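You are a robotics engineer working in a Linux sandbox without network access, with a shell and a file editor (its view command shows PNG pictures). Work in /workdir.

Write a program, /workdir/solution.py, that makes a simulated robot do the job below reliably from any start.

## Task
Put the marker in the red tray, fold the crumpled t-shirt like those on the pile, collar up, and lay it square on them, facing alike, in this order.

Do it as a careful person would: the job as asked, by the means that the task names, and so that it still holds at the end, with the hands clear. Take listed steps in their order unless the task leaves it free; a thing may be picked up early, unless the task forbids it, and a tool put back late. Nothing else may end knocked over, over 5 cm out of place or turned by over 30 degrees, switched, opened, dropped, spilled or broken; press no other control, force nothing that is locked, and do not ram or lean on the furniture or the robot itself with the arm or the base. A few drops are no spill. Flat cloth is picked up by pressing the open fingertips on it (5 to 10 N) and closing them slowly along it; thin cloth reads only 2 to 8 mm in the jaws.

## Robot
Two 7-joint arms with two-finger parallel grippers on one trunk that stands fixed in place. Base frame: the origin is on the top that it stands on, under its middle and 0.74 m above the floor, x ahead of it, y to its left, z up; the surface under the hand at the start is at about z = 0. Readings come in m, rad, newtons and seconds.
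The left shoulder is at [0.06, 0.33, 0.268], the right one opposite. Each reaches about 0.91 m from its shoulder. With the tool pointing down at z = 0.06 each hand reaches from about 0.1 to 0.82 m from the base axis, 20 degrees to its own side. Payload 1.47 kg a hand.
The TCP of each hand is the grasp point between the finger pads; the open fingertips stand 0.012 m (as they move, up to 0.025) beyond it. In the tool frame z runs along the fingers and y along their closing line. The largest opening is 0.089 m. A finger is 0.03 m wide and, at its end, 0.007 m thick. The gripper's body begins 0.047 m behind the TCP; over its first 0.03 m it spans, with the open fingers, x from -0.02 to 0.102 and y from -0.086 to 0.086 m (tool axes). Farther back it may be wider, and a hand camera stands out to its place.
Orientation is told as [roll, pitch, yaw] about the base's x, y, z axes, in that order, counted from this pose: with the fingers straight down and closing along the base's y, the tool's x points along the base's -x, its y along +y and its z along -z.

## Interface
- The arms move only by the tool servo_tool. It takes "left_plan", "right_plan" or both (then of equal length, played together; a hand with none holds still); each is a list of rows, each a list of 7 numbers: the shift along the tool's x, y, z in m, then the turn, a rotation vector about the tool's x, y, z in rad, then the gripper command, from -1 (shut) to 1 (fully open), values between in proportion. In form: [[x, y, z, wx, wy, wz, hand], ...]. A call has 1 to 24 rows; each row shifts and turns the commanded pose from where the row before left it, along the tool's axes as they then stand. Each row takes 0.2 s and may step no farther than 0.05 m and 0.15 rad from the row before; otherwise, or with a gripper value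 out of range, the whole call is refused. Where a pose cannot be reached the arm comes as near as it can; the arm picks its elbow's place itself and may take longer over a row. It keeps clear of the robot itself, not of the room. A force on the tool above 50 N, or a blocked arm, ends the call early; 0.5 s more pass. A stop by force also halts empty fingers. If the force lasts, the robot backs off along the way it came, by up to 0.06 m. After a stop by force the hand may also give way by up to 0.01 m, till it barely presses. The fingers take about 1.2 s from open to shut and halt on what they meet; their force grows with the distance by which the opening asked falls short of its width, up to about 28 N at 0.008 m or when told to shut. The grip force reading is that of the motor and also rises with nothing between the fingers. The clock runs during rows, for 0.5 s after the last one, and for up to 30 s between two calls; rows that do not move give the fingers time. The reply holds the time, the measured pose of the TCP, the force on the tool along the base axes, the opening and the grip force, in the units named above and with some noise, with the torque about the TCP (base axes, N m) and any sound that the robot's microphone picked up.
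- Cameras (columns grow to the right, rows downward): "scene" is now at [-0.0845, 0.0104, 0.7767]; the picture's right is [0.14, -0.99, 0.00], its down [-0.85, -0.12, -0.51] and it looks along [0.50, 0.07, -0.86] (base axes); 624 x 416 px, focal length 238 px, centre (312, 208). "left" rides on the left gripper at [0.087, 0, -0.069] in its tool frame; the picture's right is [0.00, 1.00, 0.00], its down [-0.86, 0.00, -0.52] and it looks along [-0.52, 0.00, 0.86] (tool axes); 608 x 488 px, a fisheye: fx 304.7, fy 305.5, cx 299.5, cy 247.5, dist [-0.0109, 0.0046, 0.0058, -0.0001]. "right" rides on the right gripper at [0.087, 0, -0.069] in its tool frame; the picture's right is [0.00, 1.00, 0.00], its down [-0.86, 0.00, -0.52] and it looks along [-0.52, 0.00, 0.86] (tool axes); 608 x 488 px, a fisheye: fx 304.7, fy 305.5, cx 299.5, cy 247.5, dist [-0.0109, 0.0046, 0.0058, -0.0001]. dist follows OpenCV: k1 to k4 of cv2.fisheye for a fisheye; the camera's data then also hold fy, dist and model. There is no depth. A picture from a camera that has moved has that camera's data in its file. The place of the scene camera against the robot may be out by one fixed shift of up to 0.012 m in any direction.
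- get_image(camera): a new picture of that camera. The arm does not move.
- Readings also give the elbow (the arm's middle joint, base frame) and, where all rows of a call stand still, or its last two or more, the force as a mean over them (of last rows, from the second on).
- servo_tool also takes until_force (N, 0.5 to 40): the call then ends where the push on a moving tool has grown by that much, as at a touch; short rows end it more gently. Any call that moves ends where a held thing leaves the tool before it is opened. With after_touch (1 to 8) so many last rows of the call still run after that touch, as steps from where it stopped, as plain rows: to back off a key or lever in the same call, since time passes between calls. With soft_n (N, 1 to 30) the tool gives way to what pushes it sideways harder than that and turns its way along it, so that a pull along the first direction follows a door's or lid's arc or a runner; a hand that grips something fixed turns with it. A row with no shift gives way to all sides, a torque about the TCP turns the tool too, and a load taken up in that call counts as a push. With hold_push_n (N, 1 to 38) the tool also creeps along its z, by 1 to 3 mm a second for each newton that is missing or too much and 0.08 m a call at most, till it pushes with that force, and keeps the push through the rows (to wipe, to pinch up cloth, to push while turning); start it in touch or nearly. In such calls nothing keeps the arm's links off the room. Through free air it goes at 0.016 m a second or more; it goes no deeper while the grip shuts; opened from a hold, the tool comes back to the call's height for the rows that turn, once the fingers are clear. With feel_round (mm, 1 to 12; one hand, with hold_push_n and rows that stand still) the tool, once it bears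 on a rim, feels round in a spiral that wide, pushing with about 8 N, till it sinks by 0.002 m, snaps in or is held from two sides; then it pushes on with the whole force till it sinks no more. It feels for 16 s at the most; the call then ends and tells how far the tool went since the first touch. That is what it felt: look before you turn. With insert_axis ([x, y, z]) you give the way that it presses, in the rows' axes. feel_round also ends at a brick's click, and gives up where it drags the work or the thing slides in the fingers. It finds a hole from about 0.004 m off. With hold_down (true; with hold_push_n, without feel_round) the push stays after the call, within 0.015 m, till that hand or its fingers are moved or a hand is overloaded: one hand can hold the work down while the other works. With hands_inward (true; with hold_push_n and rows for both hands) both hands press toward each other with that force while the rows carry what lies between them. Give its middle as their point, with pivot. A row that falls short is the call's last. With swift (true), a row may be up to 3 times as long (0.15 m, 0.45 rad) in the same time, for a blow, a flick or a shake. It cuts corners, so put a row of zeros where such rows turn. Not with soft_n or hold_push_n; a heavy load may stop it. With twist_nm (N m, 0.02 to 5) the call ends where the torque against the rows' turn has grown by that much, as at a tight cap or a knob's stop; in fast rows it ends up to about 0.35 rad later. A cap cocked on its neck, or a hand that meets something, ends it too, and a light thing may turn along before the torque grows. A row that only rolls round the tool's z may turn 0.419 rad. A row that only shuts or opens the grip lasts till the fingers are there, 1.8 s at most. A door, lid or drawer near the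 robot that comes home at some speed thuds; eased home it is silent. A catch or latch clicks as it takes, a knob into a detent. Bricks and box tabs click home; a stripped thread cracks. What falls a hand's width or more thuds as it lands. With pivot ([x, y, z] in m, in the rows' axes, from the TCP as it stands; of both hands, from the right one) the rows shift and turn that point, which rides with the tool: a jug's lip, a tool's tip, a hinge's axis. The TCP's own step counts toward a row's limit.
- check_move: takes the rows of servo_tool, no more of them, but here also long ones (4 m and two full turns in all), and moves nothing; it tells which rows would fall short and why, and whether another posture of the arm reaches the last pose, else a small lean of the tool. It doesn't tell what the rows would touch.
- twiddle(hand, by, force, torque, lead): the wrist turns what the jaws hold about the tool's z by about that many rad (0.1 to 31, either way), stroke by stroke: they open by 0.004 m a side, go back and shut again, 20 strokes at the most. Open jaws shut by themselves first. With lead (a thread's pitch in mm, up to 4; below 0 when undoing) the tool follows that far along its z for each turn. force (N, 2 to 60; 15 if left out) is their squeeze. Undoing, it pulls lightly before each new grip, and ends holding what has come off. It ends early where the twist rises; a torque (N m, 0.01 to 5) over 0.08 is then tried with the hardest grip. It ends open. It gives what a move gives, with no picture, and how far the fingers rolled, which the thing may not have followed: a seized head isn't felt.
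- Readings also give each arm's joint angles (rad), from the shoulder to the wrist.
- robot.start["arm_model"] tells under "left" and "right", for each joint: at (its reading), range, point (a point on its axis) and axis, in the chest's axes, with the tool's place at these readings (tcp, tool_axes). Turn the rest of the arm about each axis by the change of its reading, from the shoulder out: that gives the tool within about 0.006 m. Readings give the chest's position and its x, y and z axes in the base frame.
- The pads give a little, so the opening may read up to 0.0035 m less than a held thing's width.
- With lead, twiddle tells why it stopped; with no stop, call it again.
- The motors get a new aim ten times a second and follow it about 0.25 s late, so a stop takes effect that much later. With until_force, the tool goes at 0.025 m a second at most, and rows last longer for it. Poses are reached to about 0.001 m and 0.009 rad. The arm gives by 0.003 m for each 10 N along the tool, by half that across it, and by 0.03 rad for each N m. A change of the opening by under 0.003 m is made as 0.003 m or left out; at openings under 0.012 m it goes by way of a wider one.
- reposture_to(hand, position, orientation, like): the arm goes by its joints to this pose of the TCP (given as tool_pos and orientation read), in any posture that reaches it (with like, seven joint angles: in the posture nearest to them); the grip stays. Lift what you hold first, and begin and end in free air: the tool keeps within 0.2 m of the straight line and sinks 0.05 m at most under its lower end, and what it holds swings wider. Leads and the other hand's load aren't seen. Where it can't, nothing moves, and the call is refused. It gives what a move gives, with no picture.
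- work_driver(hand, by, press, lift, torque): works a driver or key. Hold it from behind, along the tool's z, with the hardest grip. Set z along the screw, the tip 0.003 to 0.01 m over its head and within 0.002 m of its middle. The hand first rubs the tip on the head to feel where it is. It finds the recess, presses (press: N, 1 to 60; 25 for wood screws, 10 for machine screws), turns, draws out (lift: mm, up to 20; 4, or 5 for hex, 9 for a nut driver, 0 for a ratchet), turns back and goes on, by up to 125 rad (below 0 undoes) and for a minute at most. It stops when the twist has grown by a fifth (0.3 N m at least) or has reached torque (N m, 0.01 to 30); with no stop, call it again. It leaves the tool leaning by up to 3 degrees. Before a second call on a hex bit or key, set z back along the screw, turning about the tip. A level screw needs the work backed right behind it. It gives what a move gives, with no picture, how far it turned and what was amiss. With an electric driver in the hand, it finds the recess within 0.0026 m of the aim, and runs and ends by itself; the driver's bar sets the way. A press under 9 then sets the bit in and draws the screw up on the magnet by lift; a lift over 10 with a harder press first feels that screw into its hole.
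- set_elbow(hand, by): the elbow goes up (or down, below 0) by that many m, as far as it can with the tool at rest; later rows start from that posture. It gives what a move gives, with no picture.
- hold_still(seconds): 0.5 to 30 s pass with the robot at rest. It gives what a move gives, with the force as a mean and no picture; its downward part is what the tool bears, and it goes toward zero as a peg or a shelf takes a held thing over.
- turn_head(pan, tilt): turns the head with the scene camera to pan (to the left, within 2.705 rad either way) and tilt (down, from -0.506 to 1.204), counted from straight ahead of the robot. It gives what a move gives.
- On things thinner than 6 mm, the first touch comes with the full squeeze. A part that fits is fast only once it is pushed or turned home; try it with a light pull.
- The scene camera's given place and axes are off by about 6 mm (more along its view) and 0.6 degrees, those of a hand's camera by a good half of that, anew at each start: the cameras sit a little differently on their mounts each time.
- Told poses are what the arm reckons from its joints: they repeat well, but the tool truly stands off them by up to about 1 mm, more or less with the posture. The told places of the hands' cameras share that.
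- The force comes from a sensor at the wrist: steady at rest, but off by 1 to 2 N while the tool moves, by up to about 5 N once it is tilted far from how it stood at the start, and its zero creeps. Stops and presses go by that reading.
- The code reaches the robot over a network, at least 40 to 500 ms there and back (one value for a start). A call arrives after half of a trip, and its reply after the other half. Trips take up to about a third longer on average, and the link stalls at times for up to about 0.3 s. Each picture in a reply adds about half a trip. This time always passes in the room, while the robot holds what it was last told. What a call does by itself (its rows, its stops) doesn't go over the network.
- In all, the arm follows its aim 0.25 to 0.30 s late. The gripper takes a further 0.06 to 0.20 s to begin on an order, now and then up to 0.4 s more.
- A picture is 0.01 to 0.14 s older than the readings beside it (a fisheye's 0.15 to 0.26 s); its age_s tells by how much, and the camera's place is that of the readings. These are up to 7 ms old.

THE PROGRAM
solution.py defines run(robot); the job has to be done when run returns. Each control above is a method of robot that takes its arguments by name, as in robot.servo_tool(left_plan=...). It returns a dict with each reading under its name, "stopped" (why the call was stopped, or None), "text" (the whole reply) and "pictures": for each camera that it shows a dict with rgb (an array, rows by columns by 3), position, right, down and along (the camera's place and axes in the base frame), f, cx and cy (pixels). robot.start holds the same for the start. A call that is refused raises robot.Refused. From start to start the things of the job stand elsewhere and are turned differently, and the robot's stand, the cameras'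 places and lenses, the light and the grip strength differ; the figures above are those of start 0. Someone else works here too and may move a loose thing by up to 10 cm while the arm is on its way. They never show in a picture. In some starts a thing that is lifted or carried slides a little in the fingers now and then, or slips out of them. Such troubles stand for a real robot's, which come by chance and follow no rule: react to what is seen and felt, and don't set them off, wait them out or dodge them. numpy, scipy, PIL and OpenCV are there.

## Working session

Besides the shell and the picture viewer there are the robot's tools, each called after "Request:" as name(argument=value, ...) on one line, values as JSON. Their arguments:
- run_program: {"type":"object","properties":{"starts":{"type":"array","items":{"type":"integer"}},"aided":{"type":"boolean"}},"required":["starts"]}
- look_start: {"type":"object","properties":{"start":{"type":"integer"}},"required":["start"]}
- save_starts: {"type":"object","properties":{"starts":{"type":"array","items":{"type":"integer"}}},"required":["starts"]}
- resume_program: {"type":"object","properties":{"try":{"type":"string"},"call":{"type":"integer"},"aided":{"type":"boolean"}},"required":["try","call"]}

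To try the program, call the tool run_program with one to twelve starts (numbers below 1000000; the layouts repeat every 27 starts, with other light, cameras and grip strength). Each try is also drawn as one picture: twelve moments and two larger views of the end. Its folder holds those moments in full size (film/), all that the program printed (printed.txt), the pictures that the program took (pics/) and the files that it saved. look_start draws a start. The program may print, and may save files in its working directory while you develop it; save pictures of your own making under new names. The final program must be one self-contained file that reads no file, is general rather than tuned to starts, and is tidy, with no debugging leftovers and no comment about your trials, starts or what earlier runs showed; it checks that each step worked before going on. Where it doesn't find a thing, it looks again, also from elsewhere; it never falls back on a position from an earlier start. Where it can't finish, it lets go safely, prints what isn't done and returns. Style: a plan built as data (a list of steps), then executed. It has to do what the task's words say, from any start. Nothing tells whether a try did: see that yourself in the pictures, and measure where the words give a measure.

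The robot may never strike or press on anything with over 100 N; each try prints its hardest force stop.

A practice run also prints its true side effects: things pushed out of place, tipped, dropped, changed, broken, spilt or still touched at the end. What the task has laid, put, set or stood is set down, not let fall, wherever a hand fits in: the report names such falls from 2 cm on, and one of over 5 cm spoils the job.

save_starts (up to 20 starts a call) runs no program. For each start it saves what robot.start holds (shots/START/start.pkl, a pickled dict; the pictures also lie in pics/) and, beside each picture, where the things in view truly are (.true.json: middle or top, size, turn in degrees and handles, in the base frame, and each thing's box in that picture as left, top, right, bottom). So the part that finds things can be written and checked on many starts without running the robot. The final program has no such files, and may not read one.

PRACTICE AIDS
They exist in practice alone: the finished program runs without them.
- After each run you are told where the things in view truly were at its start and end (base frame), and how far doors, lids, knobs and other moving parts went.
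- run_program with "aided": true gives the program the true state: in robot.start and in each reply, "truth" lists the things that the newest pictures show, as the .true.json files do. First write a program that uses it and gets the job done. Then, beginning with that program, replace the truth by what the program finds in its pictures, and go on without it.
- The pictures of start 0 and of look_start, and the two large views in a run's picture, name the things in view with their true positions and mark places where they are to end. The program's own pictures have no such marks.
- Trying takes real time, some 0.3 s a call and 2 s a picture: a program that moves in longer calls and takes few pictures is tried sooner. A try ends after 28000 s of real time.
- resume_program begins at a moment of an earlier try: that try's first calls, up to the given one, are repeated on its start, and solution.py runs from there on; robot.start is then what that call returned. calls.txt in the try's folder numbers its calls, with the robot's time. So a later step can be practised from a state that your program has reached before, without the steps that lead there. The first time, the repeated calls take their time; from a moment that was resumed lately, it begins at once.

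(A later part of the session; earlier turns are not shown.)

```bash
cd /workdir; sed -n 330,800p solution.py
```

```text
        def placed(pose):
            return Box(pose[:2], pose[2]).at(model[:, :1], model[:, 1:])

        def misses(pose):
            points = placed(pose)
            return sample(self.depth, points) * sample(self.known, points)

        worth = self.known * (np.exp(-(self.depth / 0.008) ** 2) - 0.35)
        shifts = np.mgrid[-reach:reach:0.007, -reach:reach:0.007].reshape(2, -1).T
        best = -np.inf
        for heading in guess.heading + np.arange(-turn, turn + 1, 2.0):
            scores = sample(worth, placed([*guess.middle, heading]) + shifts[:, None]).sum(axis=1)
            if scores.max() > best:
                best, pose = scores.max(), np.array([*guess.middle + shifts[scores.argmax()], heading])
        play = np.array([0.01, 0.01, 2.5])
        pose = optimize.least_squares(misses, pose, loss="soft_l1", f_scale=0.003, x_scale=play,
                                      bounds=(pose - play, pose + play)).x
        visible = sample(self.known, placed(pose)) > 0.9
        match = np.mean(np.abs(misses(pose))[visible] < 0.012) if visible.sum() >= 20 else 0.0
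        return Box(pose[:2], pose[2]), match

    def border(self, frame, stations, side):
        """How far from the frame's axis the cloth ends on one side, at each station; NaN where it is not seen."""
        steps = np.arange(0, 0.45, CELL / 2)
        found = []
        for station in stations:
            ray = frame.at(station, side * steps[:, None])
            well_clear = (sample(self.depth, ray) < -0.01) & (sample(self.known, ray) > 0.99)
            on_cloth = np.flatnonzero(((sample(self.cloth, ray) > 0.5) & (np.cumsum(well_clear) == 0))[:-5])
            ends_in_view = len(on_cloth) and sample(self.known, ray[[on_cloth[-1] + 4]])[0] > 0.99
            found.append(steps[on_cloth[-1] + 1] if ends_in_view else np.nan)
        return np.array(found)

    def band(self, frame, stations, width=None):
        """The frame moved on to the middle line of a band of cloth, with the band's width there; None if its
        sides are not seen. With `width`, one side is enough."""
        left, right = (straight_line(stations, self.border(frame, stations, side)) for side in (1, -1))
        if width and (left is None) != (right is None):
            left, right = (width - right, right) if left is None else (left, width - left)
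        if left is None or right is None:
            return None
        axis = (left - right) / 2
        heading = frame.heading + math.degrees(math.atan(axis(1) - axis(0)))
        return Box(frame.at(0, axis(0)), heading, width=left(0) + right(0))

    def end(self, frame, offsets, way):
        """How far the cloth reaches along a frame (way 1) or against it (-1), at each offset from its axis."""
        return self.border(Box(frame.middle, frame.heading - 90), -np.asarray(offsets), way)


def straight_line(stations, values):
    """A line through values that may have gaps and strays, as a function; None with too few of them."""
    good = np.isfinite(values)
    if good.sum() < 6:
        return None
    stations, values = stations[good], values[good]
    first, second = np.triu_indices(len(values), 3)
    slope = np.median((values[second] - values[first]) / (stations[second] - stations[first]))
    return np.poly1d([slope, np.median(values - slope * stations)])


# ---------------------------------------------------------------- moving

HANDS = ("left", "right")
SHOULDERS = {"left": np.array([0.06, 0.33, 0.268]), "right": np.array([0.06, -0.33, 0.268])}
FINGERS_DOWN = np.diag([-1.0, 1.0, -1.0])
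UPPER_ARM, FOREARM, ELBOW_BACK = 0.298, 0.351, 0.24
FINGERTIP, FINGER_WIDTH = 0.025, 0.03
WIDE_OPEN = 0.089
ROW_TIME, ROW_TURN, MOST_ROWS = 0.2, 0.135, 24
JOINT_SENSES = {"left": -1, "right": 1}


class At:
    """An aim for one hand's fingertips. What is left out stays as it is.

    The fingers close across `yaw`, and the camera sits opposite to it. `lean` is the (x, y) angle by
    which they point away from straight down; left out, it is the least that the arm needs."""

    def __init__(self, place=None, z=None, yaw=None, grip=None, lean=None):
        self.place, self.z, self.yaw, self.grip, self.lean = place, z, yaw, grip, lean


def needed_lean(hand, tip, wish=(0.0, 0.0)):
    """The lean nearest to `wish` that keeps the wrist within reach and the elbow off the wall behind the robot."""
    offset = tip - SHOULDERS[hand]
    distance = np.hypot(*offset[:2])
    outward = offset[:2] / distance
    sideways = wish - (wish @ outward) * outward
    for lean in sorted(range(-70, 81), key=lambda lean: abs(lean - wish @ outward)):
        sin, cos = math.sin(math.radians(lean)), math.cos(math.radians(lean))
        out, up = distance - 0.272 * sin - 0.076 * cos, offset[2] + 0.272 * cos - 0.076 * sin
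        wrist = math.hypot(out, up)
        if 0.17 <= wrist <= 0.615:
            spread = math.acos((UPPER_ARM ** 2 + wrist ** 2 - FOREARM ** 2) / (2 * UPPER_ARM * wrist))
            if math.atan2(out, up) - spread > -ELBOW_BACK:
                return sideways + lean * outward
    return sideways + 65 * outward


def tool_pose(state):
    """TCP and axes for a hand's state: fingertip x, y, z, yaw, lean x, lean y, opening."""
    axes = (Rotation.from_rotvec(np.radians([state[5], -state[4], 0.0]))
            * Rotation.from_euler("z", state[3], degrees=True)).as_matrix() @ FINGERS_DOWN
    return state[:3] - FINGERTIP * axes[:, 2], axes


class Hands:
    """Both arms, moved through aims in the base frame."""

    def __init__(self, robot):
        self.robot, self.reading = robot, robot.start
        self.state = {}
        for hand in HANDS:
            opening = self.opening(hand)
            self.state[hand] = self.measured(hand, 180.0, opening if opening > 0.025 else 0.0)

    def opening(self, hand):
        return self.reading[hand + "_gripper_width"]

    def holds(self, hand):
        return self.state[hand][6] == 0 and self.opening(hand) > 0.0012

    def tip(self, hand):
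        return self.state[hand][:3].copy()

    def measured(self, hand, yaw_near, opening):
        turn = Rotation.from_euler("xyz", self.reading[hand + "_orientation"])
        fingers = turn.apply([0.0, 0.0, -1.0])
        lean = math.degrees(math.acos(np.clip(-fingers[2], -1, 1))) * unit(heading_of(fingers))
        upright = Rotation.from_rotvec(np.radians([-lean[1], lean[0], 0.0])) * turn
        yaw = nearest_turn(heading_of(upright.apply([1.0, 0.0, 0.0])), yaw_near)
        return np.array([*(self.reading[hand + "_tool_pos"] + FINGERTIP * fingers), yaw, *lean, opening])

    def note(self, reply):
        """Take in a reply. A hand that was stopped or fell short goes on from where it is."""
        self.reading = {**self.reading, **reply}
        for hand, state in self.state.items():
            now = self.measured(hand, state[3], state[6])
            astray = np.linalg.norm(now[:3] - state[:3]) > 0.015 or np.abs(now - state)[3:6].max() > 6
            if reply["stopped"] or astray:
                self.state[hand] = now
        return reply["stopped"]

    @staticmethod
    def aimed(hand, state, aim):
        state = state.copy()
        for index, value in ((slice(0, 2), aim.place), (2, aim.z), (3, aim.yaw), (6, aim.grip)):
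            if value is not None:
                state[index] = value
        if aim.lean is not None:
            state[4:6] = aim.lean
        elif aim.place is not None:
            state[4:6] = needed_lean(hand, state[:3])
        return state

    @staticmethod
    def steps(start, end, speed):
        """The states, a row apart, that lead from one state of the hands to another."""
        count = 1
        for hand in end:
            change = end[hand] - start[hand]
            turn = math.radians(math.hypot(change[3], np.linalg.norm(change[4:6])))
            count = max(count, np.linalg.norm(change[:3]) / (speed * ROW_TIME), turn / ROW_TURN)
        count = math.ceil(count - 1e-6)
        return [{hand: start[hand] + (end[hand] - start[hand]) * i / count for hand in end}
                for i in range(1, count + 1)]

    def rows(self, hand, states):
        position, axes = tool_pose(self.state[hand])
        rows = []
        for state in states:
            next_position, next_axes = tool_pose(state[hand])
            turn = Rotation.from_matrix(axes.T @ next_axes).as_rotvec()
            grip = np.clip(2 * state[hand][6] / WIDE_OPEN - 1, -1, 1)
            rows.append([float(v) for v in (*axes.T @ (next_position - position), *turn, grip)])
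            position, axes = next_position, next_axes
        return rows

    def move(self, *waypoints, speed=0.22, until_force=None):
        """Pass through waypoints, each a dict of hand -> At. With `until_force`, tells whether it touched."""
        hands = [hand for hand in HANDS if any(hand in waypoint for waypoint in waypoints)]
        path = [{hand: self.state[hand] for hand in hands}]
        for waypoint in waypoints:
            goal = {hand: self.aimed(hand, path[-1][hand], waypoint.get(hand, At())) for hand in hands}
            path += self.steps(path[-1], goal, speed)
        path = path[1:]
        guard = {"until_force": until_force} if until_force else {}
        blocks = 0
        for _ in range(12):
            path = self.steps(self.state, path[0], speed) + path[1:]
            count = math.ceil(len(path) / math.ceil(len(path) / MOST_ROWS))
            part, path = path[:count], path[count:]
            plans = {hand + "_plan": self.rows(hand, part) for hand in hands}
            self.state.update(part[-1])
            stopped = self.note(self.robot.servo_tool(**plans, **guard))
            if stopped and "near the other arm" in stopped and blocks < 2:
                # An arm that swings its elbow out of the other's way may lag; it goes on from where it is.
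                misses = [sum(np.linalg.norm(state[hand][:3] - self.tip(hand)) for hand in hands) for state in part]
                path, blocks = part[np.argmin(misses):] + path, blocks + 1
            elif stopped and not until_force:
                raise Trouble(f"a move was stopped: {stopped}")
            elif stopped or not path:
                return bool(stopped)
        raise Trouble("an arm cannot follow its path")

    def reposture(self, hand, aim):
        """Go by the joints to the posture with the elbow straight up and the wrist free to turn either way."""
        state = self.aimed(hand, self.state[hand], aim)
        position, axes = tool_pose(state)
        angles = Rotation.from_matrix(axes @ FINGERS_DOWN).as_euler("xyz")
        bearing = heading_of(state[:3] - SHOULDERS[hand])
        swing, twist = JOINT_SENSES[hand] * np.radians([bearing, bearing + 180 - state[3]])
        reply = self.robot.reposture_to(hand=hand, position=position.tolist(), orientation=angles.tolist(),
                                        like=[float(swing), -0.4, 0.0, 1.9, 0.0, 1.5, float(twist)])
        self.state[hand] = state
        self.note(reply)

    def straighten_elbows(self):
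        """Elbows drift sideways as the arms work, and then toward the wall; set them straight again."""
        for hand in HANDS:
            if abs(self.reading[hand + "_joint angles"][2]) > 0.3:
                self.reposture(hand, At())

    def raise_elbow(self, hand):
        self.note(self.robot.set_elbow(hand=hand, by=0.05))

    def touch(self, hand, lowest, force):
        """Lower a hand till it presses with `force`, and give the height of its fingertips there."""
        if not self.move({hand: At(z=lowest)}, speed=0.1, until_force=force):
            raise Trouble(f"the {hand} hand felt nothing beneath it")
        return self.tip(hand)[2]

    def picture(self, camera):
        """A picture taken after the camera has come to rest."""
        return self.robot.get_image(camera=camera)["pictures"][camera]


# ---------------------------------------------------------------- the job

PINCH = 0.04
MARKER_GRIP = 0.04
SLEEVE_FROM_TIP = 0.10
CURTAIN_GRIPS = {"left": (0.655, 0.228), "right": (0.105, 0.260)}
FAR_GRIPS = {"left": (0.635, 0.232), "right": (0.145, 0.335)}
MAY_OVERHANG = {"left": 0.03, "right": 0.085}
HAUL_GRIPS = {"left": (0.640, 0.190), "right": (0.078, 0.205)}
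CAMERA_OUTWARD = {"left": 180, "right": 0}
SWEEP = 0.045
STRETCH = 90.0
TABLE_DEPTHS = (0.47, 0.57, 0.62)
CURTAIN_ENDS = {"left": ((0.165, 0.200, 0.222), (0.200, 0.180, 0.173)),
                "right": ((0.125, 0.144, 0.157), (0.225, 0.212, 0.207))}
HEM_PLACES = (0.285, 0.301, 0.317)
NEAREST_COLLAR = -0.165
HEM_ON_PILE = 0.065
RIGHT_FOOT = -0.38
HEM_CORNER = np.array([(-0.09, 0.0), (0.0, 0.0), (0.0, 0.09)])
FOLD_ALLOWANCE = 0.045
FOLD_FLOORS = {"left": PILE_HEIGHT + 0.012, "right": 0.026}
STRIP_WIDTH = 0.259
WIDEST_FOLDS = {"left": 0.138, "right": 0.150}
PLEAT_ALLOWANCE = 0.015
SHOULDER_GRIP = (0.034, 0.031)
SHOULDER_SPAN, SKIM_SPAN = 0.205, 0.18
PACKET_HEIGHT = 0.018
BOTH_HALVES, HEM_TO_COLLAR = 0.65, 0.064
LEAST_COLLAR_REACH = 0.205
COLLAR_ROOM = 0.02
SIDES = {"left": 1, "right": -1}
SIDE_YAWS = {"left": 180, "right": 360}
FOUR_PLIES = 0.0057
SURVEYS = (
    {"left": At((0.36, 0.57), 0.42, 180, WIDE_OPEN, (6, 0)), "right": At((0.38, -0.04), 0.38, 180, lean=(6, 0))},
    {"left": At((0.42, 0.52), 0.50, 190, WIDE_OPEN, (3, 0)), "right": At((0.45, -0.12), 0.45, 160, lean=(5, 0))},
    {"left": At((0.28, 0.62), 0.50, 170, WIDE_OPEN, (10, 0)), "right": At((0.30, 0.02), 0.50, 200, lean=(15, 0))},
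)
MARKER_VIEWS = [SURVEYS[0]["left"], At((0.38, 0.12), 0.42, 180, WIDE_OPEN), SURVEYS[1]["left"], SURVEYS[2]["left"],
                At((0.32, -0.12), 0.40, 170)]
OVERVIEW = {"left": At((0.40, 0.44), 0.42, 180, lean=(2, 0)), "right": At((0.38, -0.03), 0.42, 180, lean=(3, 0))}
PUSH_YAWS = {"left": 135, "right": 180}
RIGHT_ASIDE = At((0.38, -0.56), 0.36, 180, lean=(5, 0))


class Job:
    """What is known of the table, and the steps of the job."""

    def __init__(self, robot):
        self.hands = Hands(robot)
        self.edge = self.tray = self.pile = self.tray_home = self.pile_home = None
        self.shirt = self.folds = self.far_parts = None
        self.span = self.skew = self.lip = self.hem = None
        self.packet = self.from_print = self.collar_reach = self.hold = None
        self.from_hem = 0.027

    # ---- looking and handling

    def search(self, name, find, views):
        """Look from one place after another till `find` gives something for the hands' pictures."""
        for view in views:
            if view:
                self.hands.move(view)
            found = find()
            if found is not None:
                return found
        raise Trouble(f"{name} was not found")

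    def pinch(self, spots, top, thickest=WIDE_OPEN):
        """Press the open fingertips on the cloth and close them along it. A hand that misses, or that catches
        too much, tries farther in. `spots`: hand -> (place, yaw, the heading that leads farther on to the cloth)."""
        hands = self.hands
        for limit in (thickest, WIDE_OPEN, WIDE_OPEN):
            hands.move({hand: At(place, top + 0.05, yaw, PINCH) for hand, (place, yaw, _) in spots.items()},
                       {hand: At(place, top) for hand, (place, _, _) in spots.items()})
            heights = {hand: hands.touch(hand, -0.006, 5.0) for hand in spots}
            hands.move({hand: At(z=heights[hand] - 0.001, grip=PINCH / 2) for hand in spots},
                       {hand: At(grip=0.0) for hand in spots})
            spots = {hand: (place + 0.012 * unit(inward), yaw, inward) for hand, (place, yaw, inward) in spots.items()
                     if not hands.holds(hand) or hands.opening(hand) > limit}
            if not spots:
                return
            hands.move({hand: At(grip=PINCH) for hand in spots})
            hands.move({hand: At(z=top + 0.02) for hand in spots})
        raise Trouble("the fingers do not catch the cloth")

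    def push(self, hand, box, goal, gap):
        """Slide a box-shaped thing to `goal` with a hand's open fingers, which come down `gap` behind its side."""
        hands = self.hands
        shift, turn = goal.middle - box.middle, nearest_turn(goal.heading - box.heading, 0, 180)
        inward = nearest_turn(box.heading, heading_of(shift), 90)
        depth = np.abs(box.local(box.middle + unit(inward))) @ (box.length, box.width) / 2
        aside = -depth * math.tan(math.radians(heading_of(shift) - inward - turn / 2))
        yaw = nearest_turn(inward, PUSH_YAWS[hand], 180)

        def fingers(share, back, height=0.0):
            place = Box(box.middle + share * shift, inward + share * turn).at(-depth - FINGER_WIDTH / 2 - back, aside)
            dip = WIDE_OPEN / 2 * math.radians(np.linalg.norm(needed_lean(hand, np.array([*place, 0.0]))))
            return {hand: At(place, height + dip - 0.005, yaw + share * turn, WIDE_OPEN)}

        hands.reposture(hand, At(box.middle, 0.26, yaw))
        hands.move(fingers(0, gap, 0.14), fingers(0, gap, 0.045))
        if hands.move(fingers(0, gap), speed=0.1, until_force=6.0):
            raise Trouble("the fingers landed on something beside it")
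        hands.move(fingers(0, 0), fingers(0.5, 0), fingers(1, 0), speed=0.07)
        hands.move(fingers(1, gap), fingers(1, gap, 0.045), fingers(1, gap, 0.14))

    def off_step(self, spots):
        """The first of some spots at which both fingers stand on the pile, or both beside it."""
        level = [spot for spot in spots if self.pile.covers(spot, 0.04) == self.pile.covers(spot, -0.035)]
        return (level or spots)[0]

    def check_hold(self, *hands):
        for hand in hands:
            if not self.hands.holds(hand):
                raise Trouble(f"the {hand} hand holds no cloth")

    def draw_together(self, by, rise=0.0):
        tips = {hand: self.hands.tip(hand) for hand in HANDS}
        middle = (tips["left"] + tips["right"]) / 2
        return {hand: At(tip[:2] + by / 2 * unit(heading_of(middle - tip)), tip[2] + rise) for hand, tip in tips.items()}

    def let_go(self, sweeps=None):
        """Slacken the cloth between the hands, so that it cannot hook on the fingertips, open them and rise.
        A hand with a sweep first brushes that way, which unrolls the edge that it held."""
        hands = self.hands
        for _ in range(2):
            if self.tension() > 0.4:
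                hands.move(self.draw_together(min(self.tension() / STRETCH, 0.025)), speed=0.05)
        hands.move({hand: At(grip=PINCH + 0.01) for hand in HANDS})
        low, high = self.draw_together(0.015, 0.008), self.draw_together(0.015, 0.09)
        for hand, sweep in (sweeps or {}).items():
            low[hand].place = high[hand].place = low[hand].place + sweep
        forward = (max(0.30 - min(aim.place[0] for aim in high.values()), 0.0), 0.0)
        clear = {hand: At(high[hand].place + forward, 0.22) for hand in HANDS}
        hands.move(low, high, clear, OVERVIEW)
        hands.straighten_elbows()

    def stand_clear(self):
        """Set down on the table whatever the hands hold, open them and lift them away."""
        hands = self.hands
        holding = [hand for hand in HANDS if hands.holds(hand)]
        if holding:
            back = (max(max(hands.tip(hand)[0] for hand in holding) - self.edge + 0.12, 0.0), 0.0)
            hands.move({hand: At(hands.tip(hand)[:2] - back, min(hands.tip(hand)[2], 0.10)) for hand in HANDS},
                       speed=0.15)
            hands.move({hand: At(z=0.0) for hand in holding}, speed=0.1, until_force=3.0)
        hands.move({hand: At(grip=max(hands.opening(hand), PINCH)) for hand in HANDS})
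        hands.move({hand: At(z=max(hands.tip(hand)[2], 0.12)) for hand in HANDS},
                   {hand: At(hands.tip(hand)[:2], max(hands.tip(hand)[2], 0.25)) for hand in HANDS})

    def silhouette(self, height=0.004):
        return Silhouette([self.hands.picture(hand) for hand in HANDS], self.edge, self.pile, height)

    # ---- getting ready

    def get_ready(self):
        self.hands.reposture("right", RIGHT_ASIDE)
        self.hands.reposture("left", SURVEYS[0]["left"])

    def survey(self):
        def table_and_pile():
            picture = self.hands.picture("left")
            edge = find_table_edge(View(picture))
            pile = edge and find_pile(picture, edge)
            return (edge, pile) if pile else None

        left_views = [{"left": view["left"]} for view in SURVEYS]
        self.edge, self.pile = self.search("the pile", table_and_pile, [None] + left_views[1:])
        self.tray = self.search("the tray", lambda: find_tray(self.hands.picture("right")),
                                [None, {"right": At((0.45, -0.42), 0.45)}, {"right": At((0.28, -0.4), 0.5)}])

    # ---- the marker

    def pick_marker(self):
        hands = self.hands

        def look():
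            return find_marker(hands.picture("left"))

        marker = self.search("the marker", look, [{"left": view} for view in MARKER_VIEWS])
        for _ in range(4):
            yaw = nearest_turn(marker.heading, 150, 180)
            hands.move({"left": At(marker.middle, 0.11, yaw, MARKER_GRIP + 0.03)})
            expected, marker = marker, self.search("the marker", look, [None, {"left": At(z=0.3)}])
            if np.linalg.norm(marker.middle - expected.middle) < 0.025:
                break
        yaw = nearest_turn(marker.heading, yaw, 180)
        on_cloth = cloth_round(hands.picture("left"), marker)
        hands.move({"left": At(marker.middle, 0.08, yaw, MARKER_GRIP)}, {"left": At(z=0.07 if on_cloth else 0.028)})
        height = hands.touch("left", -0.006, 2.0 if on_cloth else 3.0)
        if height > 0.01 and not on_cloth:
            raise Trouble("the fingers landed on something beside the marker")
        hands.move({"left": At(z=height + (0.007 if on_cloth else 0.002))}, {"left": At(grip=0.0)})
        hands.move({"left": At(z=max(height + 0.05, 0.08))})
        self.check_marker_held()

    def check_marker_held(self):
        if not 0.012 < self.hands.opening("left") < 0.026:
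            raise Trouble("the marker is not in the fingers")

    def put_marker(self):
        hands = self.hands
        yaw = nearest_turn(self.tray.heading, 160, 180)
        before = self.tray.middle + (0.0, 0.13)
        over_heap = [{"left": At((self.edge - 0.18, 0.25), 0.085)}] if hands.tip("left")[1] > 0.3 else []
        hands.move(*over_heap, {"left": At(before, 0.085, yaw)})
        self.tray = self.search("the tray", lambda: find_tray(hands.picture("right")) or
                                find_tray(hands.picture("left")), [None, {"left": At(z=0.25)}])
        yaw = nearest_turn(self.tray.heading, yaw, 180)
        self.check_marker_held()
        hands.move({"left": At(self.tray.middle, 0.07, yaw)}, {"left": At(z=0.03)})
        hands.touch("left", -0.006, 2.5)
        hands.move({"left": At(grip=MARKER_GRIP)})

    def check_marker(self):
        hands = self.hands
        hands.move({"left": At(z=max(hands.tip("left")[2], 0.15))}, {"left": At(self.tray.middle, 0.15, grip=0.06)})
        picture = hands.picture("left")
        self.tray = find_tray(picture) or self.tray
        self.check_in_tray(picture)

    def check_in_tray(self, picture):
        marker = find_marker(picture)
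        if marker is None or not self.tray.covers([marker.at(0.05, 0), marker.at(-0.05, 0)]).all():
            raise Trouble("the marker is not in the tray")

    # ---- making room

    def look_at_tray(self):
        """Find the tray again from above, and give the picture."""
        def look():
```

```bash
cd /workdir; sed -n 800,1322p solution.py
```

```text
        def look():
            picture = self.hands.picture("right")
            tray = find_tray(picture)
            return (tray, picture) if tray else None

        x, y = max(self.tray.middle[0] + 0.03, 0.42), self.tray.middle[1]
        self.tray, picture = self.search("the tray", look, [
            {"right": At((x + dx, y), z, 180, WIDE_OPEN)} for dx, z in ((0.0, 0.30), (0.06, 0.45))])
        return picture

    def collar_place(self):
        """The y of the spread shirt's collar: within the right hand's reach, with just the hem on the pile."""
        return max(self.pile.y_range()[0] + HEM_ON_PILE - SHIRT_LENGTH, NEAREST_COLLAR)

    def clear_tray(self):
        """Slide the tray aside if it stands where the shirt is to be spread; it goes back afterwards."""
        self.hands.move({"left": OVERVIEW["left"]})
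        self.pile = find_pile(self.hands.picture("left"), self.edge) or self.pile
        for _ in range(3):
            self.look_at_tray()
            tray = self.tray
            lacking = min(tray.y_range()[1] + 0.05 - self.collar_place(), tray.middle[1] - RIGHT_FOOT)
            if lacking < 0.015:
                return
            self.tray_home = self.tray_home or tray
            goal = tray.moved((np.clip(0.28 - tray.middle[0], 0, 0.3 * lacking), -lacking))
            self.push("right", tray, goal, 0.012)
            self.tray = goal
        raise Trouble("the tray does not slide aside")

    def return_tray(self):
        if self.tray is None:
            return
        for _ in range(3):
            picture = self.look_at_tray()
            tray, home = self.tray, self.tray_home or self.tray
            if np.linalg.norm(home.middle - tray.middle) < 0.025:
                self.tray_home = None
                return self.check_in_tray(picture)
            self.push("right", tray, home, 0.015)
            self.tray = home
        raise Trouble("the tray is not back in its place")

    # ---- spreading the shirt, with the near side folded in

    def take_heap(self):
        """The right hand takes the sleeve that lies on top, and the left hand the heap's other end."""
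        hands = self.hands
        heap, mark = self.search("the shirt", lambda: find_heap(hands.picture("right"), self.edge, self.pile),
                                 (OVERVIEW, *SURVEYS))
        sleeve, downward, outward = sleeve_grip(heap, mark, SLEEVE_FROM_TIP)
        cloth = View(hands.picture("left"), 0.02).cloth(self.edge) & ~self.pile.covers(GRID, 0.015)
        end, heading = corner_grip(cloth & morph(heap, cv2.MORPH_DILATE, 0.02), -unit(outward), 0.03)
        self.pinch({"right": (sleeve, nearest_turn(downward, 200, 180), downward),
                    "left": (end, nearest_turn(heading, 250, 180), heading + 180)}, 0.045)

    def shake_out(self):
        """Hang the shirt up, so that it unrolls, and trail its lowest corner on to the table."""
        hands = self.hands
        tips = {hand: hands.tip(hand)[:2] for hand in HANDS}
        span, heading = np.linalg.norm(tips["left"] - tips["right"]), heading_of(tips["left"] - tips["right"])
        yaws = {hand: hands.state[hand][3] - heading for hand in HANDS}

        def held(place, z, heading):
            return {hand: At(place + side * span / 2 * unit(heading), z, yaws[hand] + heading)
                    for hand, side in (("left", 1), ("right", -1))}

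        hands.move(held((tips["left"] + tips["right"]) / 2 + (0.04, 0), 0.2, heading),
                   held((self.edge + 0.02, 0.12), 0.56, 80))
        self.check_hold("left", "right")
        hands.move(held((self.edge + 0.03, 0.10), 0.42, 75), held((0.33, 0.11), 0.28, 70),
                   held((self.edge - 0.31, 0.14), 0.30, 68))
        hands.move({"left": At((0.28, 0.31), 0.05), "right": At(z=0.2)})
        hands.move({"left": At(grip=0.06)})
        hands.move({"left": At(z=0.16)}, {"left": At((self.edge - 0.09, 0.12), 0.25, 180, PINCH)})
        self.check_hold("right")

    def take_hem(self):
        hands = self.hands
        seen = Silhouette([hands.picture("left")], self.edge, self.pile)
        tip, heading = corner_grip(blobs(seen.cloth, 0.01)[0], unit(-22), 0.0)
        corner, match = seen.fit(along_polyline(HEM_CORNER, 0.005), Box(tip, heading + 45), 0.025, 24)
        if match < 0.8:
            raise Trouble("no corner of the hem lies flat")
        self.pinch({"left": (corner.at(-0.02, 0.022), corner.heading + 180, corner.heading + 135)}, 0.025)

    def tension(self):
        """How hard the cloth between the hands pulls."""
        line = unit(heading_of(self.hands.tip("left") - self.hands.tip("right")))
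        forces = self.hands.reading["right_contact_force"], self.hands.reading["left_contact_force"]
        return np.subtract(*forces)[:2] @ line / 2

    def spread(self):
        """Hang the shirt out beyond the table's edge and draw it back over the edge, which smooths it."""
        hands = self.hands
        span = 0.56
        right = max(self.collar_place(), self.tray.y_range()[1] + 0.03) + 0.105
        out = self.edge + 0.12

        def curtain(x, z, aside=0.0, slack=0.0):
            return {"left": At((x, right - aside + span - slack), z, 270), "right": At((x, right - aside), z, 270)}

        hands.move({"left": At(hands.tip("left")[:2] + (0.03, 0.08), 0.2), "right": At((0.32, right - 0.10), 0.30)},
                   curtain(0.52, 0.53, 0.10, 0.01))
        self.check_hold("left", "right")
        hands.move(curtain(out + 0.03, 0.53, 0.06), curtain(out, 0.40, 0.015))
        span += np.clip((1.3 - self.tension()) / STRETCH, -0.025, 0.015)
        for hand in HANDS:
            hands.raise_elbow(hand)
        left = right + span
        hands.move({"left": At((self.edge + 0.06, left), 0.075), "right": At((self.edge + 0.06, right), 0.055)},
                   {"left": At((0.38, left), 0.075), "right": At((0.30, right + 0.005), 0.055)})
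        (left_x, left_z), (right_x, right_z) = ([np.interp(self.edge, TABLE_DEPTHS, values)
                                                 for values in CURTAIN_ENDS[hand]] for hand in HANDS)
        hands.move({"left": At((left_x, left), left_z), "right": At((right_x, right + 0.003), right_z)})
        hands.move({"left": At((max(left_x, 0.205), left - 0.004), 0.135), "right": At((0.14, right + 0.007), 0.165)})
        self.check_hold("left", "right")
        self.shirt = Box.between((0.255, right - 0.105), (np.interp(self.edge, TABLE_DEPTHS, HEM_PLACES), left))

    def flap_path(self, side, stations, grips, folds, arc):
        """Waypoints that carry a side's flap over its fold line; `arc` holds shares of the way and of the height."""
        waypoints = []
        for share, lift in arc:
            waypoint = {}
            for hand in HANDS:
                end = 2 * folds[hand] - grips[hand] + FOLD_ALLOWANCE
                place = self.shirt.at(stations[hand], side * (grips[hand] + share * (end - grips[hand])))
                height = FOLD_FLOORS[hand] * min(1, 0.5 + share) + lift * (grips[hand] - folds[hand])
                waypoint[hand] = At(place, height)
            waypoints.append(waypoint)
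        return waypoints

    def fold_near_side(self):
        hands = self.hands
        seen = Silhouette([hands.picture("right")], self.edge, self.pile)
        collar, match = seen.fit(along_polyline(FAR_HALF[:6]), self.shirt, 0.06, 4)
        self.shirt = Box.between(collar.middle, self.shirt.at(SHIRT_LENGTH, 0))
        if match < 0.6:
            raise Trouble("the shirt's shoulder does not lie flat")
        stations = {hand: self.shirt.local(hands.tip(hand)[:2])[0] for hand in HANDS}
        grips = {hand: CURTAIN_GRIPS[hand][1] for hand in HANDS}
        folds = {hand: STRIP_WIDTH / 2 for hand in HANDS}
        arc = ((0.65, 0.65), (0.93, 0.5), (1.05, 0.27), (1.0, 0.0))
        hands.move(*self.flap_path(1, stations, grips, folds, arc), speed=0.12)
        self.check_hold("left", "right")
        self.let_go({"left": -SWEEP * self.shirt.across})

    # ---- the far side

    def room(self, frame, station):
        """How far out from a frame's axis, on its far side, the fingers still stand on the table."""
        return (self.edge - 0.03 - frame.at(station, 0)[0]) / -frame.across[0]

    def look_at_far_side(self):
        seen = self.silhouette()
        collar, match = seen.fit(along_polyline(NECKLINE), self.shirt, 0.04, 6)
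        shirt = Box.between(collar.middle, (self.seam_frame(seen) or self.shirt).at(SHIRT_LENGTH, 0))
        stations = np.arange(0.06, 0.62, 0.015)
        near = straight_line(stations, seen.border(shirt, stations, 1))
        if match < 0.7 or near is None:
            raise Trouble("the shirt does not lie flat")
        self.shirt = shirt
        self.folds = {hand: min(STRIP_WIDTH - near(FAR_GRIPS[hand][0]), WIDEST_FOLDS[hand]) for hand in HANDS}
        self.far_parts = {hand: shirt for hand in HANDS}

    def seam_frame(self, seen):
        """Where the shirt would lie, going by the hem end of its far seam alone; None if that is not seen."""
        ends = seen.border(self.shirt, np.arange(0.55, 0.65, 0.01), -1)
        if np.isfinite(ends).sum() < 4:
            return None
        return Box(self.shirt.at(0, HALF_HEM - np.nanmedian(ends)), self.shirt.heading)

    def haul_in(self):
        """Where the far side hangs over the edge, a pleat along its fold line brings it on to the table."""
        hands, shirt = self.hands, self.shirt
        short = {hand: grip - self.room(shirt, station) for hand, (station, grip) in FAR_GRIPS.items()}
        if all(short[hand] < MAY_OVERHANG[hand] for hand in HANDS):
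            return
        self.pinch({hand: (shirt.at(station, -min(grip, self.room(shirt, station) + 0.008)), shirt.heading + 90,
                           shirt.heading + 90) for hand, (station, grip) in HAUL_GRIPS.items()}, 0.02)
        spots = {hand: hands.tip(hand)[:2] for hand in HANDS}
        hauls = {hand: max(2 * (-shirt.local(spots[hand])[1] - self.folds[hand]) - 0.015, 0.05) for hand in HANDS}
        hands.move(*[{hand: At(spots[hand] + share * hauls[hand] * shirt.across,
                               FOLD_FLOORS[hand] / 2 + lift * hauls[hand]) for hand in HANDS}
                     for share, lift in ((0.2, 0.3), (0.6, 0.4), (1.0, 0.1))], speed=0.10)
        self.check_hold("left", "right")
        self.let_go()
        seen = self.silhouette(0.006)
        self.far_parts = {hand: Box(shirt.at(0, hauls[hand] + 0.01), shirt.heading) for hand in HANDS}
        self.far_parts["left"] = self.seam_frame(seen) or self.far_parts["left"]
        self.folds = {hand: fold + PLEAT_ALLOWANCE for hand, fold in self.folds.items()}

    def fold_far_side(self):
        hands, parts = self.hands, self.far_parts
        spots = {}
        for hand, (station, grip) in FAR_GRIPS.items():
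            part = parts[hand]
            along_edge = [part.at(at, -min(grip, self.room(part, at))) for at in station - np.arange(0, 0.16, 0.01)]
            spots[hand] = self.off_step(along_edge), part.heading + CAMERA_OUTWARD[hand], part.heading + 90
        self.pinch(spots, 0.045)
        held = {hand: parts[hand].local(hands.tip(hand)[:2]) for hand in HANDS}
        stations, grips = {hand: held[hand][0] for hand in HANDS}, {hand: -held[hand][1] for hand in HANDS}
        arc = ((0.12, 0.36), (0.4, 0.64), (0.7, 0.48), (1.0, 0.0))
        hands.move(*self.flap_path(-1, stations, grips, self.folds, arc), speed=0.14)
        self.check_hold("left", "right")
        self.let_go({"left": SWEEP * self.shirt.across})

    # ---- in half

    def lift_shoulders(self):
        """Pinch the side flaps at the shoulders, so that the sleeves hang inward and the collar stays straight."""
        hands = self.hands
        seen = self.silhouette(0.008)
        strip = seen.band(self.shirt, np.arange(0.06, 0.62, 0.015))
        if strip is None:
            raise Trouble("the folded sides are not seen")
        spots = {}
        for hand, side in SIDES.items():
            fold = np.median(seen.border(strip, [0.06, 0.07, 0.08], -side))
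            corner = 0.15 - seen.end(Box(strip.at(0.15, 0), strip.heading), [-side * (fold - 0.012)], -1)[0]
            spots[hand] = strip.at(corner + SHOULDER_GRIP[0], -side * (fold - SHOULDER_GRIP[1]))
        if not np.isfinite(list(spots.values())).all():
            raise Trouble("the shoulders are not seen")
        self.pinch({hand: (spots[hand], strip.heading + 90, strip.heading) for hand in HANDS}, 0.035, FOUR_PLIES)
        middle = self.note_span(strip.heading)
        self.span, self.lip = SHOULDER_SPAN, strip.local(middle)[0]
        aloft = np.array([min(0.38, self.edge - 0.16), max(-0.14, self.tray.y_range()[1] + 0.03)])
        heading = heading_of(strip.at(SHIRT_LENGTH, 0) * (1, 0) + (0.0, 0.25) - aloft)
        hands.move(self.shoulders(middle + (0.015, 0.025), 0.07, strip.heading),
                   self.shoulders((0.4 * middle[0] + 0.6 * aloft[0], aloft[1]), 0.22, (strip.heading + heading) / 2),
                   self.shoulders(aloft, 0.39, heading), speed=0.18)
        self.check_hold("left", "right")

    def note_span(self, heading):
        """Keep in mind how the hands hold the shoulders; gives the place midway between them."""
        left, right = (self.hands.tip(hand)[:2] for hand in HANDS)
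        self.span = np.linalg.norm(left - right) + 0.004
        self.skew = nearest_turn(heading_of(right - left) - heading - 90, 0)
        return (left + right) / 2

    def shoulders(self, place, z, heading):
        frame = Box(place, heading + self.skew)
        return {hand: At(frame.at(0, -side * self.span / 2), z, heading + 90) for hand, side in SIDES.items()}

    def fold_in_half(self):
        hands = self.hands
        seen = self.silhouette(0.008)
        held = (hands.tip("left")[:2] + hands.tip("right")[:2]) / 2
        lying = blobs(morph(seen.cloth & (GRID[..., 1] > held[1] + 0.16), cv2.MORPH_OPEN, 0.02), 0.02)
        if not lying:
            raise Trouble("the lower half is not seen")
        rough = Box.between(held, GRID[lying[0]].mean(axis=0))
        reach = np.percentile(rough.local(GRID[lying[0]])[:, 0], 97)
        lower = seen.band(Box(rough.at(reach - 0.05, 0), rough.heading), np.arange(-0.07, 0.02, 0.008))
        if lower is None or abs(lower.width - STRIP_WIDTH) > 0.06:
            raise Trouble("the lower half does not lie flat")
        axis = Box(lower.middle, heading_of(lower.middle - held))
        ends = seen.end(axis, np.arange(-0.09, 0.091, 0.01), 1)
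        if not np.isfinite(ends).any():
            raise Trouble("the hem is not seen")
        self.hem = Box(axis.at(np.nanmedian(ends), 0), axis.heading, width=lower.width)
        goal = Box(self.hem.at(HEM_TO_COLLAR - self.lip - 0.022, 0), self.hem.heading)
        hands.move(*self.stroke(goal, (-0.29, 0.30), (-0.11, 0.18), (-0.022, 0.085), (0.0, 0.028)), speed=0.16)
        self.check_hold("left", "right")
        hands.move({hand: At(grip=0.03) for hand in HANDS})
        hands.move(*self.stroke(goal, (0.037, 0.026), (0.06, 0.05), (0.065, 0.075)), speed=0.12)
        hands.move(*self.stroke(goal, (0.02, 0.12)), OVERVIEW)
        hands.straighten_elbows()

    def stroke(self, frame, *path):
        """Waypoints for both hands side by side, given by their place along a frame and their height."""
        return [self.shoulders(frame.at(along, 0), z, frame.heading) for along, z in path]

    def measure_packet(self):
        pictures = [self.hands.picture(hand) for hand in HANDS]
        seen = Silhouette(pictures, self.edge, self.pile, 0.012)
        expected = self.packet or Box(self.hem.at(-0.13, 0), self.hem.heading - 180)
        frame = seen.band(expected, np.arange(-0.10, 0.15, 0.01), self.pile.width)
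        if frame is None:
            raise Trouble("the folded shirt's sides are not seen")
        offsets = np.arange(-0.11, 0.111, 0.005)
        fold, collar = (seen.end(frame, offsets, way) for way in (1, -1))
        tips = [collar[np.isfinite(collar) & (side * offsets > 0.045)] for side in SIDES.values()]
        if min(map(len, tips)) < 3:
            raise Trouble("the folded shirt's collar is not seen")
        tips = [np.percentile(ends, 90) for ends in tips]
        collar = np.mean(tips)
        fold = np.nanmedian(fold) if np.isfinite(fold).any() else self.pile.length - collar
        self.packet = Box(frame.at((fold - collar) / 2, 0), frame.heading, fold + collar, frame.width)
        marks = [mark for mark in find_prints(View(pictures[1], PACKET_HEIGHT)) if self.packet.covers(mark.middle)]
        if not marks:
            raise Trouble("the print does not show on top of the folded shirt")
        self.from_print = Box(marks[0].local(self.packet.middle), self.packet.heading - marks[0].heading)
        self.collar_reach = min(tips) + frame.local(marks[0].middle)[0]

    def turn_out_collar(self):
        """A collar that was left turned back stands above the rest; fingers that skim the top push it over."""
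        hands = self.hands
        for height in (0.034, 0.029, 0.025):
            if self.collar_reach > LEAST_COLLAR_REACH:
                return
            bar = Box(self.packet.at(-self.from_print.middle[0], 0), self.packet.heading + 180)
            self.span, self.skew = SKIM_SPAN, 0.0
            hands.move({hand: At(grip=0.015) for hand in HANDS}, *self.stroke(bar, (0.08, 0.10), (0.08, 0.05)))
            hands.move(*self.stroke(bar, (0.08, height), (0.19, height - 0.004), (0.23, height - 0.01), (0.235, 0.06)),
                       speed=0.09)
            hands.move(*self.stroke(bar, (0.18, 0.12)), OVERVIEW)
            hands.straighten_elbows()
            self.measure_packet()
        if self.collar_reach <= LEAST_COLLAR_REACH:
            print("The collar may still be turned back.")

    # ---- onto the pile

    def take_packet(self):
        """Pinch both sides of the folded shirt near its collar, round both halves, so that nothing can unfold.
        The hands lean, so that the outer finger of each stays on the table."""
        hands, packet = self.hands, self.packet
        seen = self.silhouette(0.012)
        station = max(HEM_TO_COLLAR, 2 * packet.length - BOTH_HALVES) + self.from_hem - packet.length / 2
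        borders = {}
        for hand, side in SIDES.items():
            found = seen.border(packet, station + np.array([-0.012, 0.0, 0.012]), side)
            borders[hand] = np.nanmax(found) if np.isfinite(found).any() else packet.width / 2
        narrower = np.clip((sum(borders.values()) - self.hem.width) / 2 - 0.005, 0.0, 0.02)

        def jaws(hand, inset, z, opening, lean):
            place = packet.at(station, SIDES[hand] * (borders[hand] - inset))
            return At(place, z, packet.heading + SIDE_YAWS[hand], opening, -SIDES[hand] * lean * packet.across)

        lacking = HANDS
        for deeper, above in ((narrower, 0.12), (narrower + 0.012, 0.05)):
            hands.move({hand: At(grip=0.05) for hand in lacking})
            hands.move(*[{hand: jaws(hand, 0.017 + deeper / 2, z, 0.05 + deeper, 14) for hand in lacking}
                         for z in (above, 0.035)])
            heights = {hand: max(hands.touch(hand, -0.006, 4.0), 0.004) for hand in lacking}
            hands.move({hand: jaws(hand, 0.027 + deeper, heights[hand] - 0.001, 0.018, 23) for hand in lacking},
                       speed=0.011)
            hands.move({hand: At(grip=0.0) for hand in lacking})
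            lacking = [hand for hand in lacking if hands.opening(hand) < FOUR_PLIES]
            if not lacking:
                break
        self.check_hold("left", "right")
        self.hold = packet.local(self.note_span(packet.heading + 180))

    def sides(self, place, z, heading, splay, pitch=0.0):
        """Aims for the hands that hold the folded shirt's sides. The fingers lean toward each other by `splay`,
        and toward the collar by `pitch`."""
        frame, aims = Box(place, heading + self.skew), {}
        for hand, side in SIDES.items():
            spot = frame.at(0, side * self.span / 2)
            lean = needed_lean(hand, np.array([*spot, z]), -side * splay * frame.across - pitch * frame.along)
            aims[hand] = At(spot, z, heading + SIDE_YAWS[hand], lean=lean)
        return aims

    def release_sides(self, frame, floor):
        """Set the held sides down at a frame, on something `floor` high, and take the hands away."""
        hands, heading = self.hands, frame.heading
        hands.move(self.sides(frame.at(0.02, 0), floor + 0.06, heading, 20, 5),
                   self.sides(frame.middle, floor + 0.015, heading, 23), speed=0.10)
        hands.move({hand: At(grip=0.05) for hand in HANDS})
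        self.span += 0.04
        hands.move(self.sides(frame.middle, floor + 0.025, heading, 20),
                   self.sides(frame.middle, floor + 0.10, heading, 15),
                   self.sides(frame.at(0.04, 0), 0.22, heading, 10), OVERVIEW)

    def lift_packet(self):
        """Lift the folded shirt till it hangs clear. If its lower half stays behind, lay it back for a deeper grip."""
        hands, packet = self.hands, self.packet
        held, hang = Box(packet.at(*self.hold), packet.heading), packet.length / 2 - self.hold[0]
        halfway = self.sides(held.at(0.08, 0), 0.22, held.heading + 3, 18, 20)
        hands.move(self.sides(held.at(0.01, 0), 0.08, held.heading, 20, 10), halfway,
                   self.sides(held.at(0.20, 0), hang + 0.08, held.heading + 15, 15, 20), speed=0.17)
        self.check_hold("left", "right")
        beneath = Box(held.at(0.04, -0.03), held.heading, 0.06, 0.14)
        if View(hands.picture("scene")).blue[beneath.covers(GRID)].mean() > 0.5:
            hands.move(halfway, speed=0.15)
            self.release_sides(held, 0.0)
            self.from_hem += 0.02
            raise Trouble("its lower half stayed on the table")

    def lay_packet(self):
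        """Let the fold hang on to the pile's far end, and lay the shirt down from there."""
        hands, heading = self.hands, self.pile.heading
        goal, hang = Box(self.pile.at(*self.hold), heading), self.packet.length / 2 - self.hold[0]
        hands.move(self.sides(goal.at(hang - 0.06, -0.17), hang + 0.08, heading - 30, 15, 10),
                   self.sides(goal.at(hang + 0.025, 0), hang + 0.065, heading, 15, 10), speed=0.15)
        self.check_hold("left", "right")
        hands.move(self.sides(goal.at(hang + 0.025, 0), hang + 0.03, heading, 15, 10),
                   self.sides(goal.at(hang / 2, 0), PILE_HEIGHT + hang / 2 + 0.01, heading, 15, 15), speed=0.10)
        self.release_sides(goal, PILE_HEIGHT)

    def look_at_pile(self, height=PILE_HEIGHT):
        """Find the pile again from above, and give the picture."""
        hands = self.hands

        def look():
            picture = hands.picture("left")
            pile = find_pile(picture, self.edge + 0.15, height, self.packet if height == PILE_HEIGHT else None)
            return (pile, picture) if pile else None

        x, y = max(self.pile.middle[0], 0.30), min(self.pile.middle[1], 0.62)
        self.pile, picture = self.search("the pile", look, [
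            {"left": At((x + dx, y + dy), z, 180, WIDE_OPEN, (4, 0))}
            for dx, dy, z in ((0.02, 0.0, 0.42), (-0.02, -0.04, 0.48), (0.06, 0.02, 0.48))])
        return picture

    def slide_pile(self, goal, height):
        """The left hand slides the pile to `goal`. A slanting way gets a leg straight ahead or back,
        which is made at its left end, clear of the arm's foot."""
        for _ in range(4):
            pile = self.pile
            x, y = goal.middle - pile.middle
            if math.hypot(x, y) < 0.025:
                return
            slant = math.copysign(0.5 * abs(y), x)
            if abs(x) > abs(slant) + 0.02 and abs(y) > 0.5 * abs(x):
                x, y = (x - slant, 0.0) if y < 0 else (slant, y)
            padded = Box(pile.at(-COLLAR_ROOM / 2, 0), pile.heading, pile.length + COLLAR_ROOM, pile.width)
            self.push("left", padded, Box(padded.middle + (x, y), goal.heading), 0.02)
            self.pile = pile.moved((x, y))
            self.look_at_pile(height)
        raise Trouble("the pile does not slide as it should")

    def fetch_pile(self):
        """Draw the pile up beside the folded shirt, where both hands reach over it; it goes back afterwards."""
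        self.look_at_pile()
        self.pile_home = self.pile_home or self.pile
        beside = max(self.packet.y_range()[1] + self.pile.width / 2 + 0.012, 0.36)
        self.slide_pile(Box((np.interp(self.edge, (0.47, 0.62), (0.385, 0.40)), beside), 0.0), PILE_HEIGHT)

    def check_stack(self):
        """The print tells how the shirt lies on the pile, and the outline whether anything sticks out."""
        bare = self.pile
        picture = self.look_at_pile(PILE_HEIGHT + PACKET_HEIGHT)
        stack, self.pile = self.pile, bare
        marks = [mark for mark in find_prints(View(picture, PILE_HEIGHT + PACKET_HEIGHT + 0.008))
                 if bare.covers(mark.middle)]
        if not marks:
            raise Trouble("the print does not show on top of the pile")
        laid = Box(marks[0].at(*self.from_print.middle), marks[0].heading + self.from_print.heading)
        if np.abs(bare.local(laid.middle)).max() > 0.025 or abs(laid.heading - bare.heading) > 6:
            raise Trouble("the shirt does not lie square on the pile")
        if max(stack.length - bare.length, stack.width - bare.width) > 0.04:
            raise Trouble("the shirt sticks out beyond the pile")

    def return_pile(self):
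        if self.pile_home is not None:
            self.slide_pile(self.pile_home, PILE_HEIGHT + PACKET_HEIGHT)
            self.pile_home = None


# ---------------------------------------------------------------- the plan

Step = namedtuple("Step", "aim action retry_from")
PLAN = [
    Step("bring the arms into posture", Job.get_ready, Job.get_ready),
    Step("find the pile and the tray", Job.survey, Job.get_ready),
    Step("pick up the marker", Job.pick_marker, Job.pick_marker),
    Step("put the marker in the tray", Job.put_marker, Job.check_marker),
    Step("see that the marker is in the tray", Job.check_marker, Job.pick_marker),
    Step("slide the tray aside", Job.clear_tray, Job.clear_tray),
    Step("take hold of the crumpled shirt", Job.take_heap, Job.take_heap),
    Step("shake the shirt out", Job.shake_out, None),
    Step("take hold of its hem", Job.take_hem, None),
    Step("spread it face down", Job.spread, None),
    Step("fold in the near side", Job.fold_near_side, None),
    Step("look at the far side", Job.look_at_far_side, None),
    Step("bring the far side on to the table", Job.haul_in, None),
    Step("fold in the far side", Job.fold_far_side, None),
    Step("lift the shoulders", Job.lift_shoulders, None),
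    Step("fold the shirt in half", Job.fold_in_half, None),
    Step("measure the folded shirt", Job.measure_packet, None),
    Step("turn its collar out", Job.turn_out_collar, None),
    Step("draw the pile within reach", Job.fetch_pile, Job.fetch_pile),
    Step("take hold of the folded shirt", Job.take_packet, None),
    Step("lift it", Job.lift_packet, Job.take_packet),
    Step("lay it on the pile", Job.lay_packet, None),
    Step("see that it lies square", Job.check_stack, None),
]
TIDY_UP = [
    Step("have the tray in its place, with the marker in it", Job.return_tray, Job.return_tray),
    Step("have the pile in its place", Job.return_pile, Job.return_pile),
]
RETRIES = 5


def attempt(action, job):
    """Carry out one action; gives what went wrong, if anything."""
    try:
        action(job)
    except (Trouble, job.hands.robot.Refused) as trouble:
        return str(trouble)
    return None


def carry_out(steps, job):
    """Work through a list of steps, going back where one fails and may be retried; gives the steps left undone."""
    actions = [step.action for step in steps]
    index, retries = 0, RETRIES
    while index < len(steps):
        step = steps[index]
        trouble = attempt(step.action, job)
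        if trouble is None:
            index += 1
            continue
        print(f"Could not {step.aim}: {trouble}.")
        attempt(Job.stand_clear, job)
        if step.retry_from is None or not retries:
            break
        index, retries = actions.index(step.retry_from), retries - 1
    return steps[index:]


def run(robot):
    job = Job(robot)
    undone = carry_out(PLAN, job)
    for step in TIDY_UP:
        undone += carry_out([step], job)
    if undone:
        print("Not done: " + "; ".join(step.aim for step in undone) + ".")
    else:
        print("Done: the marker is in the tray, and the shirt lies folded on the pile.")
```

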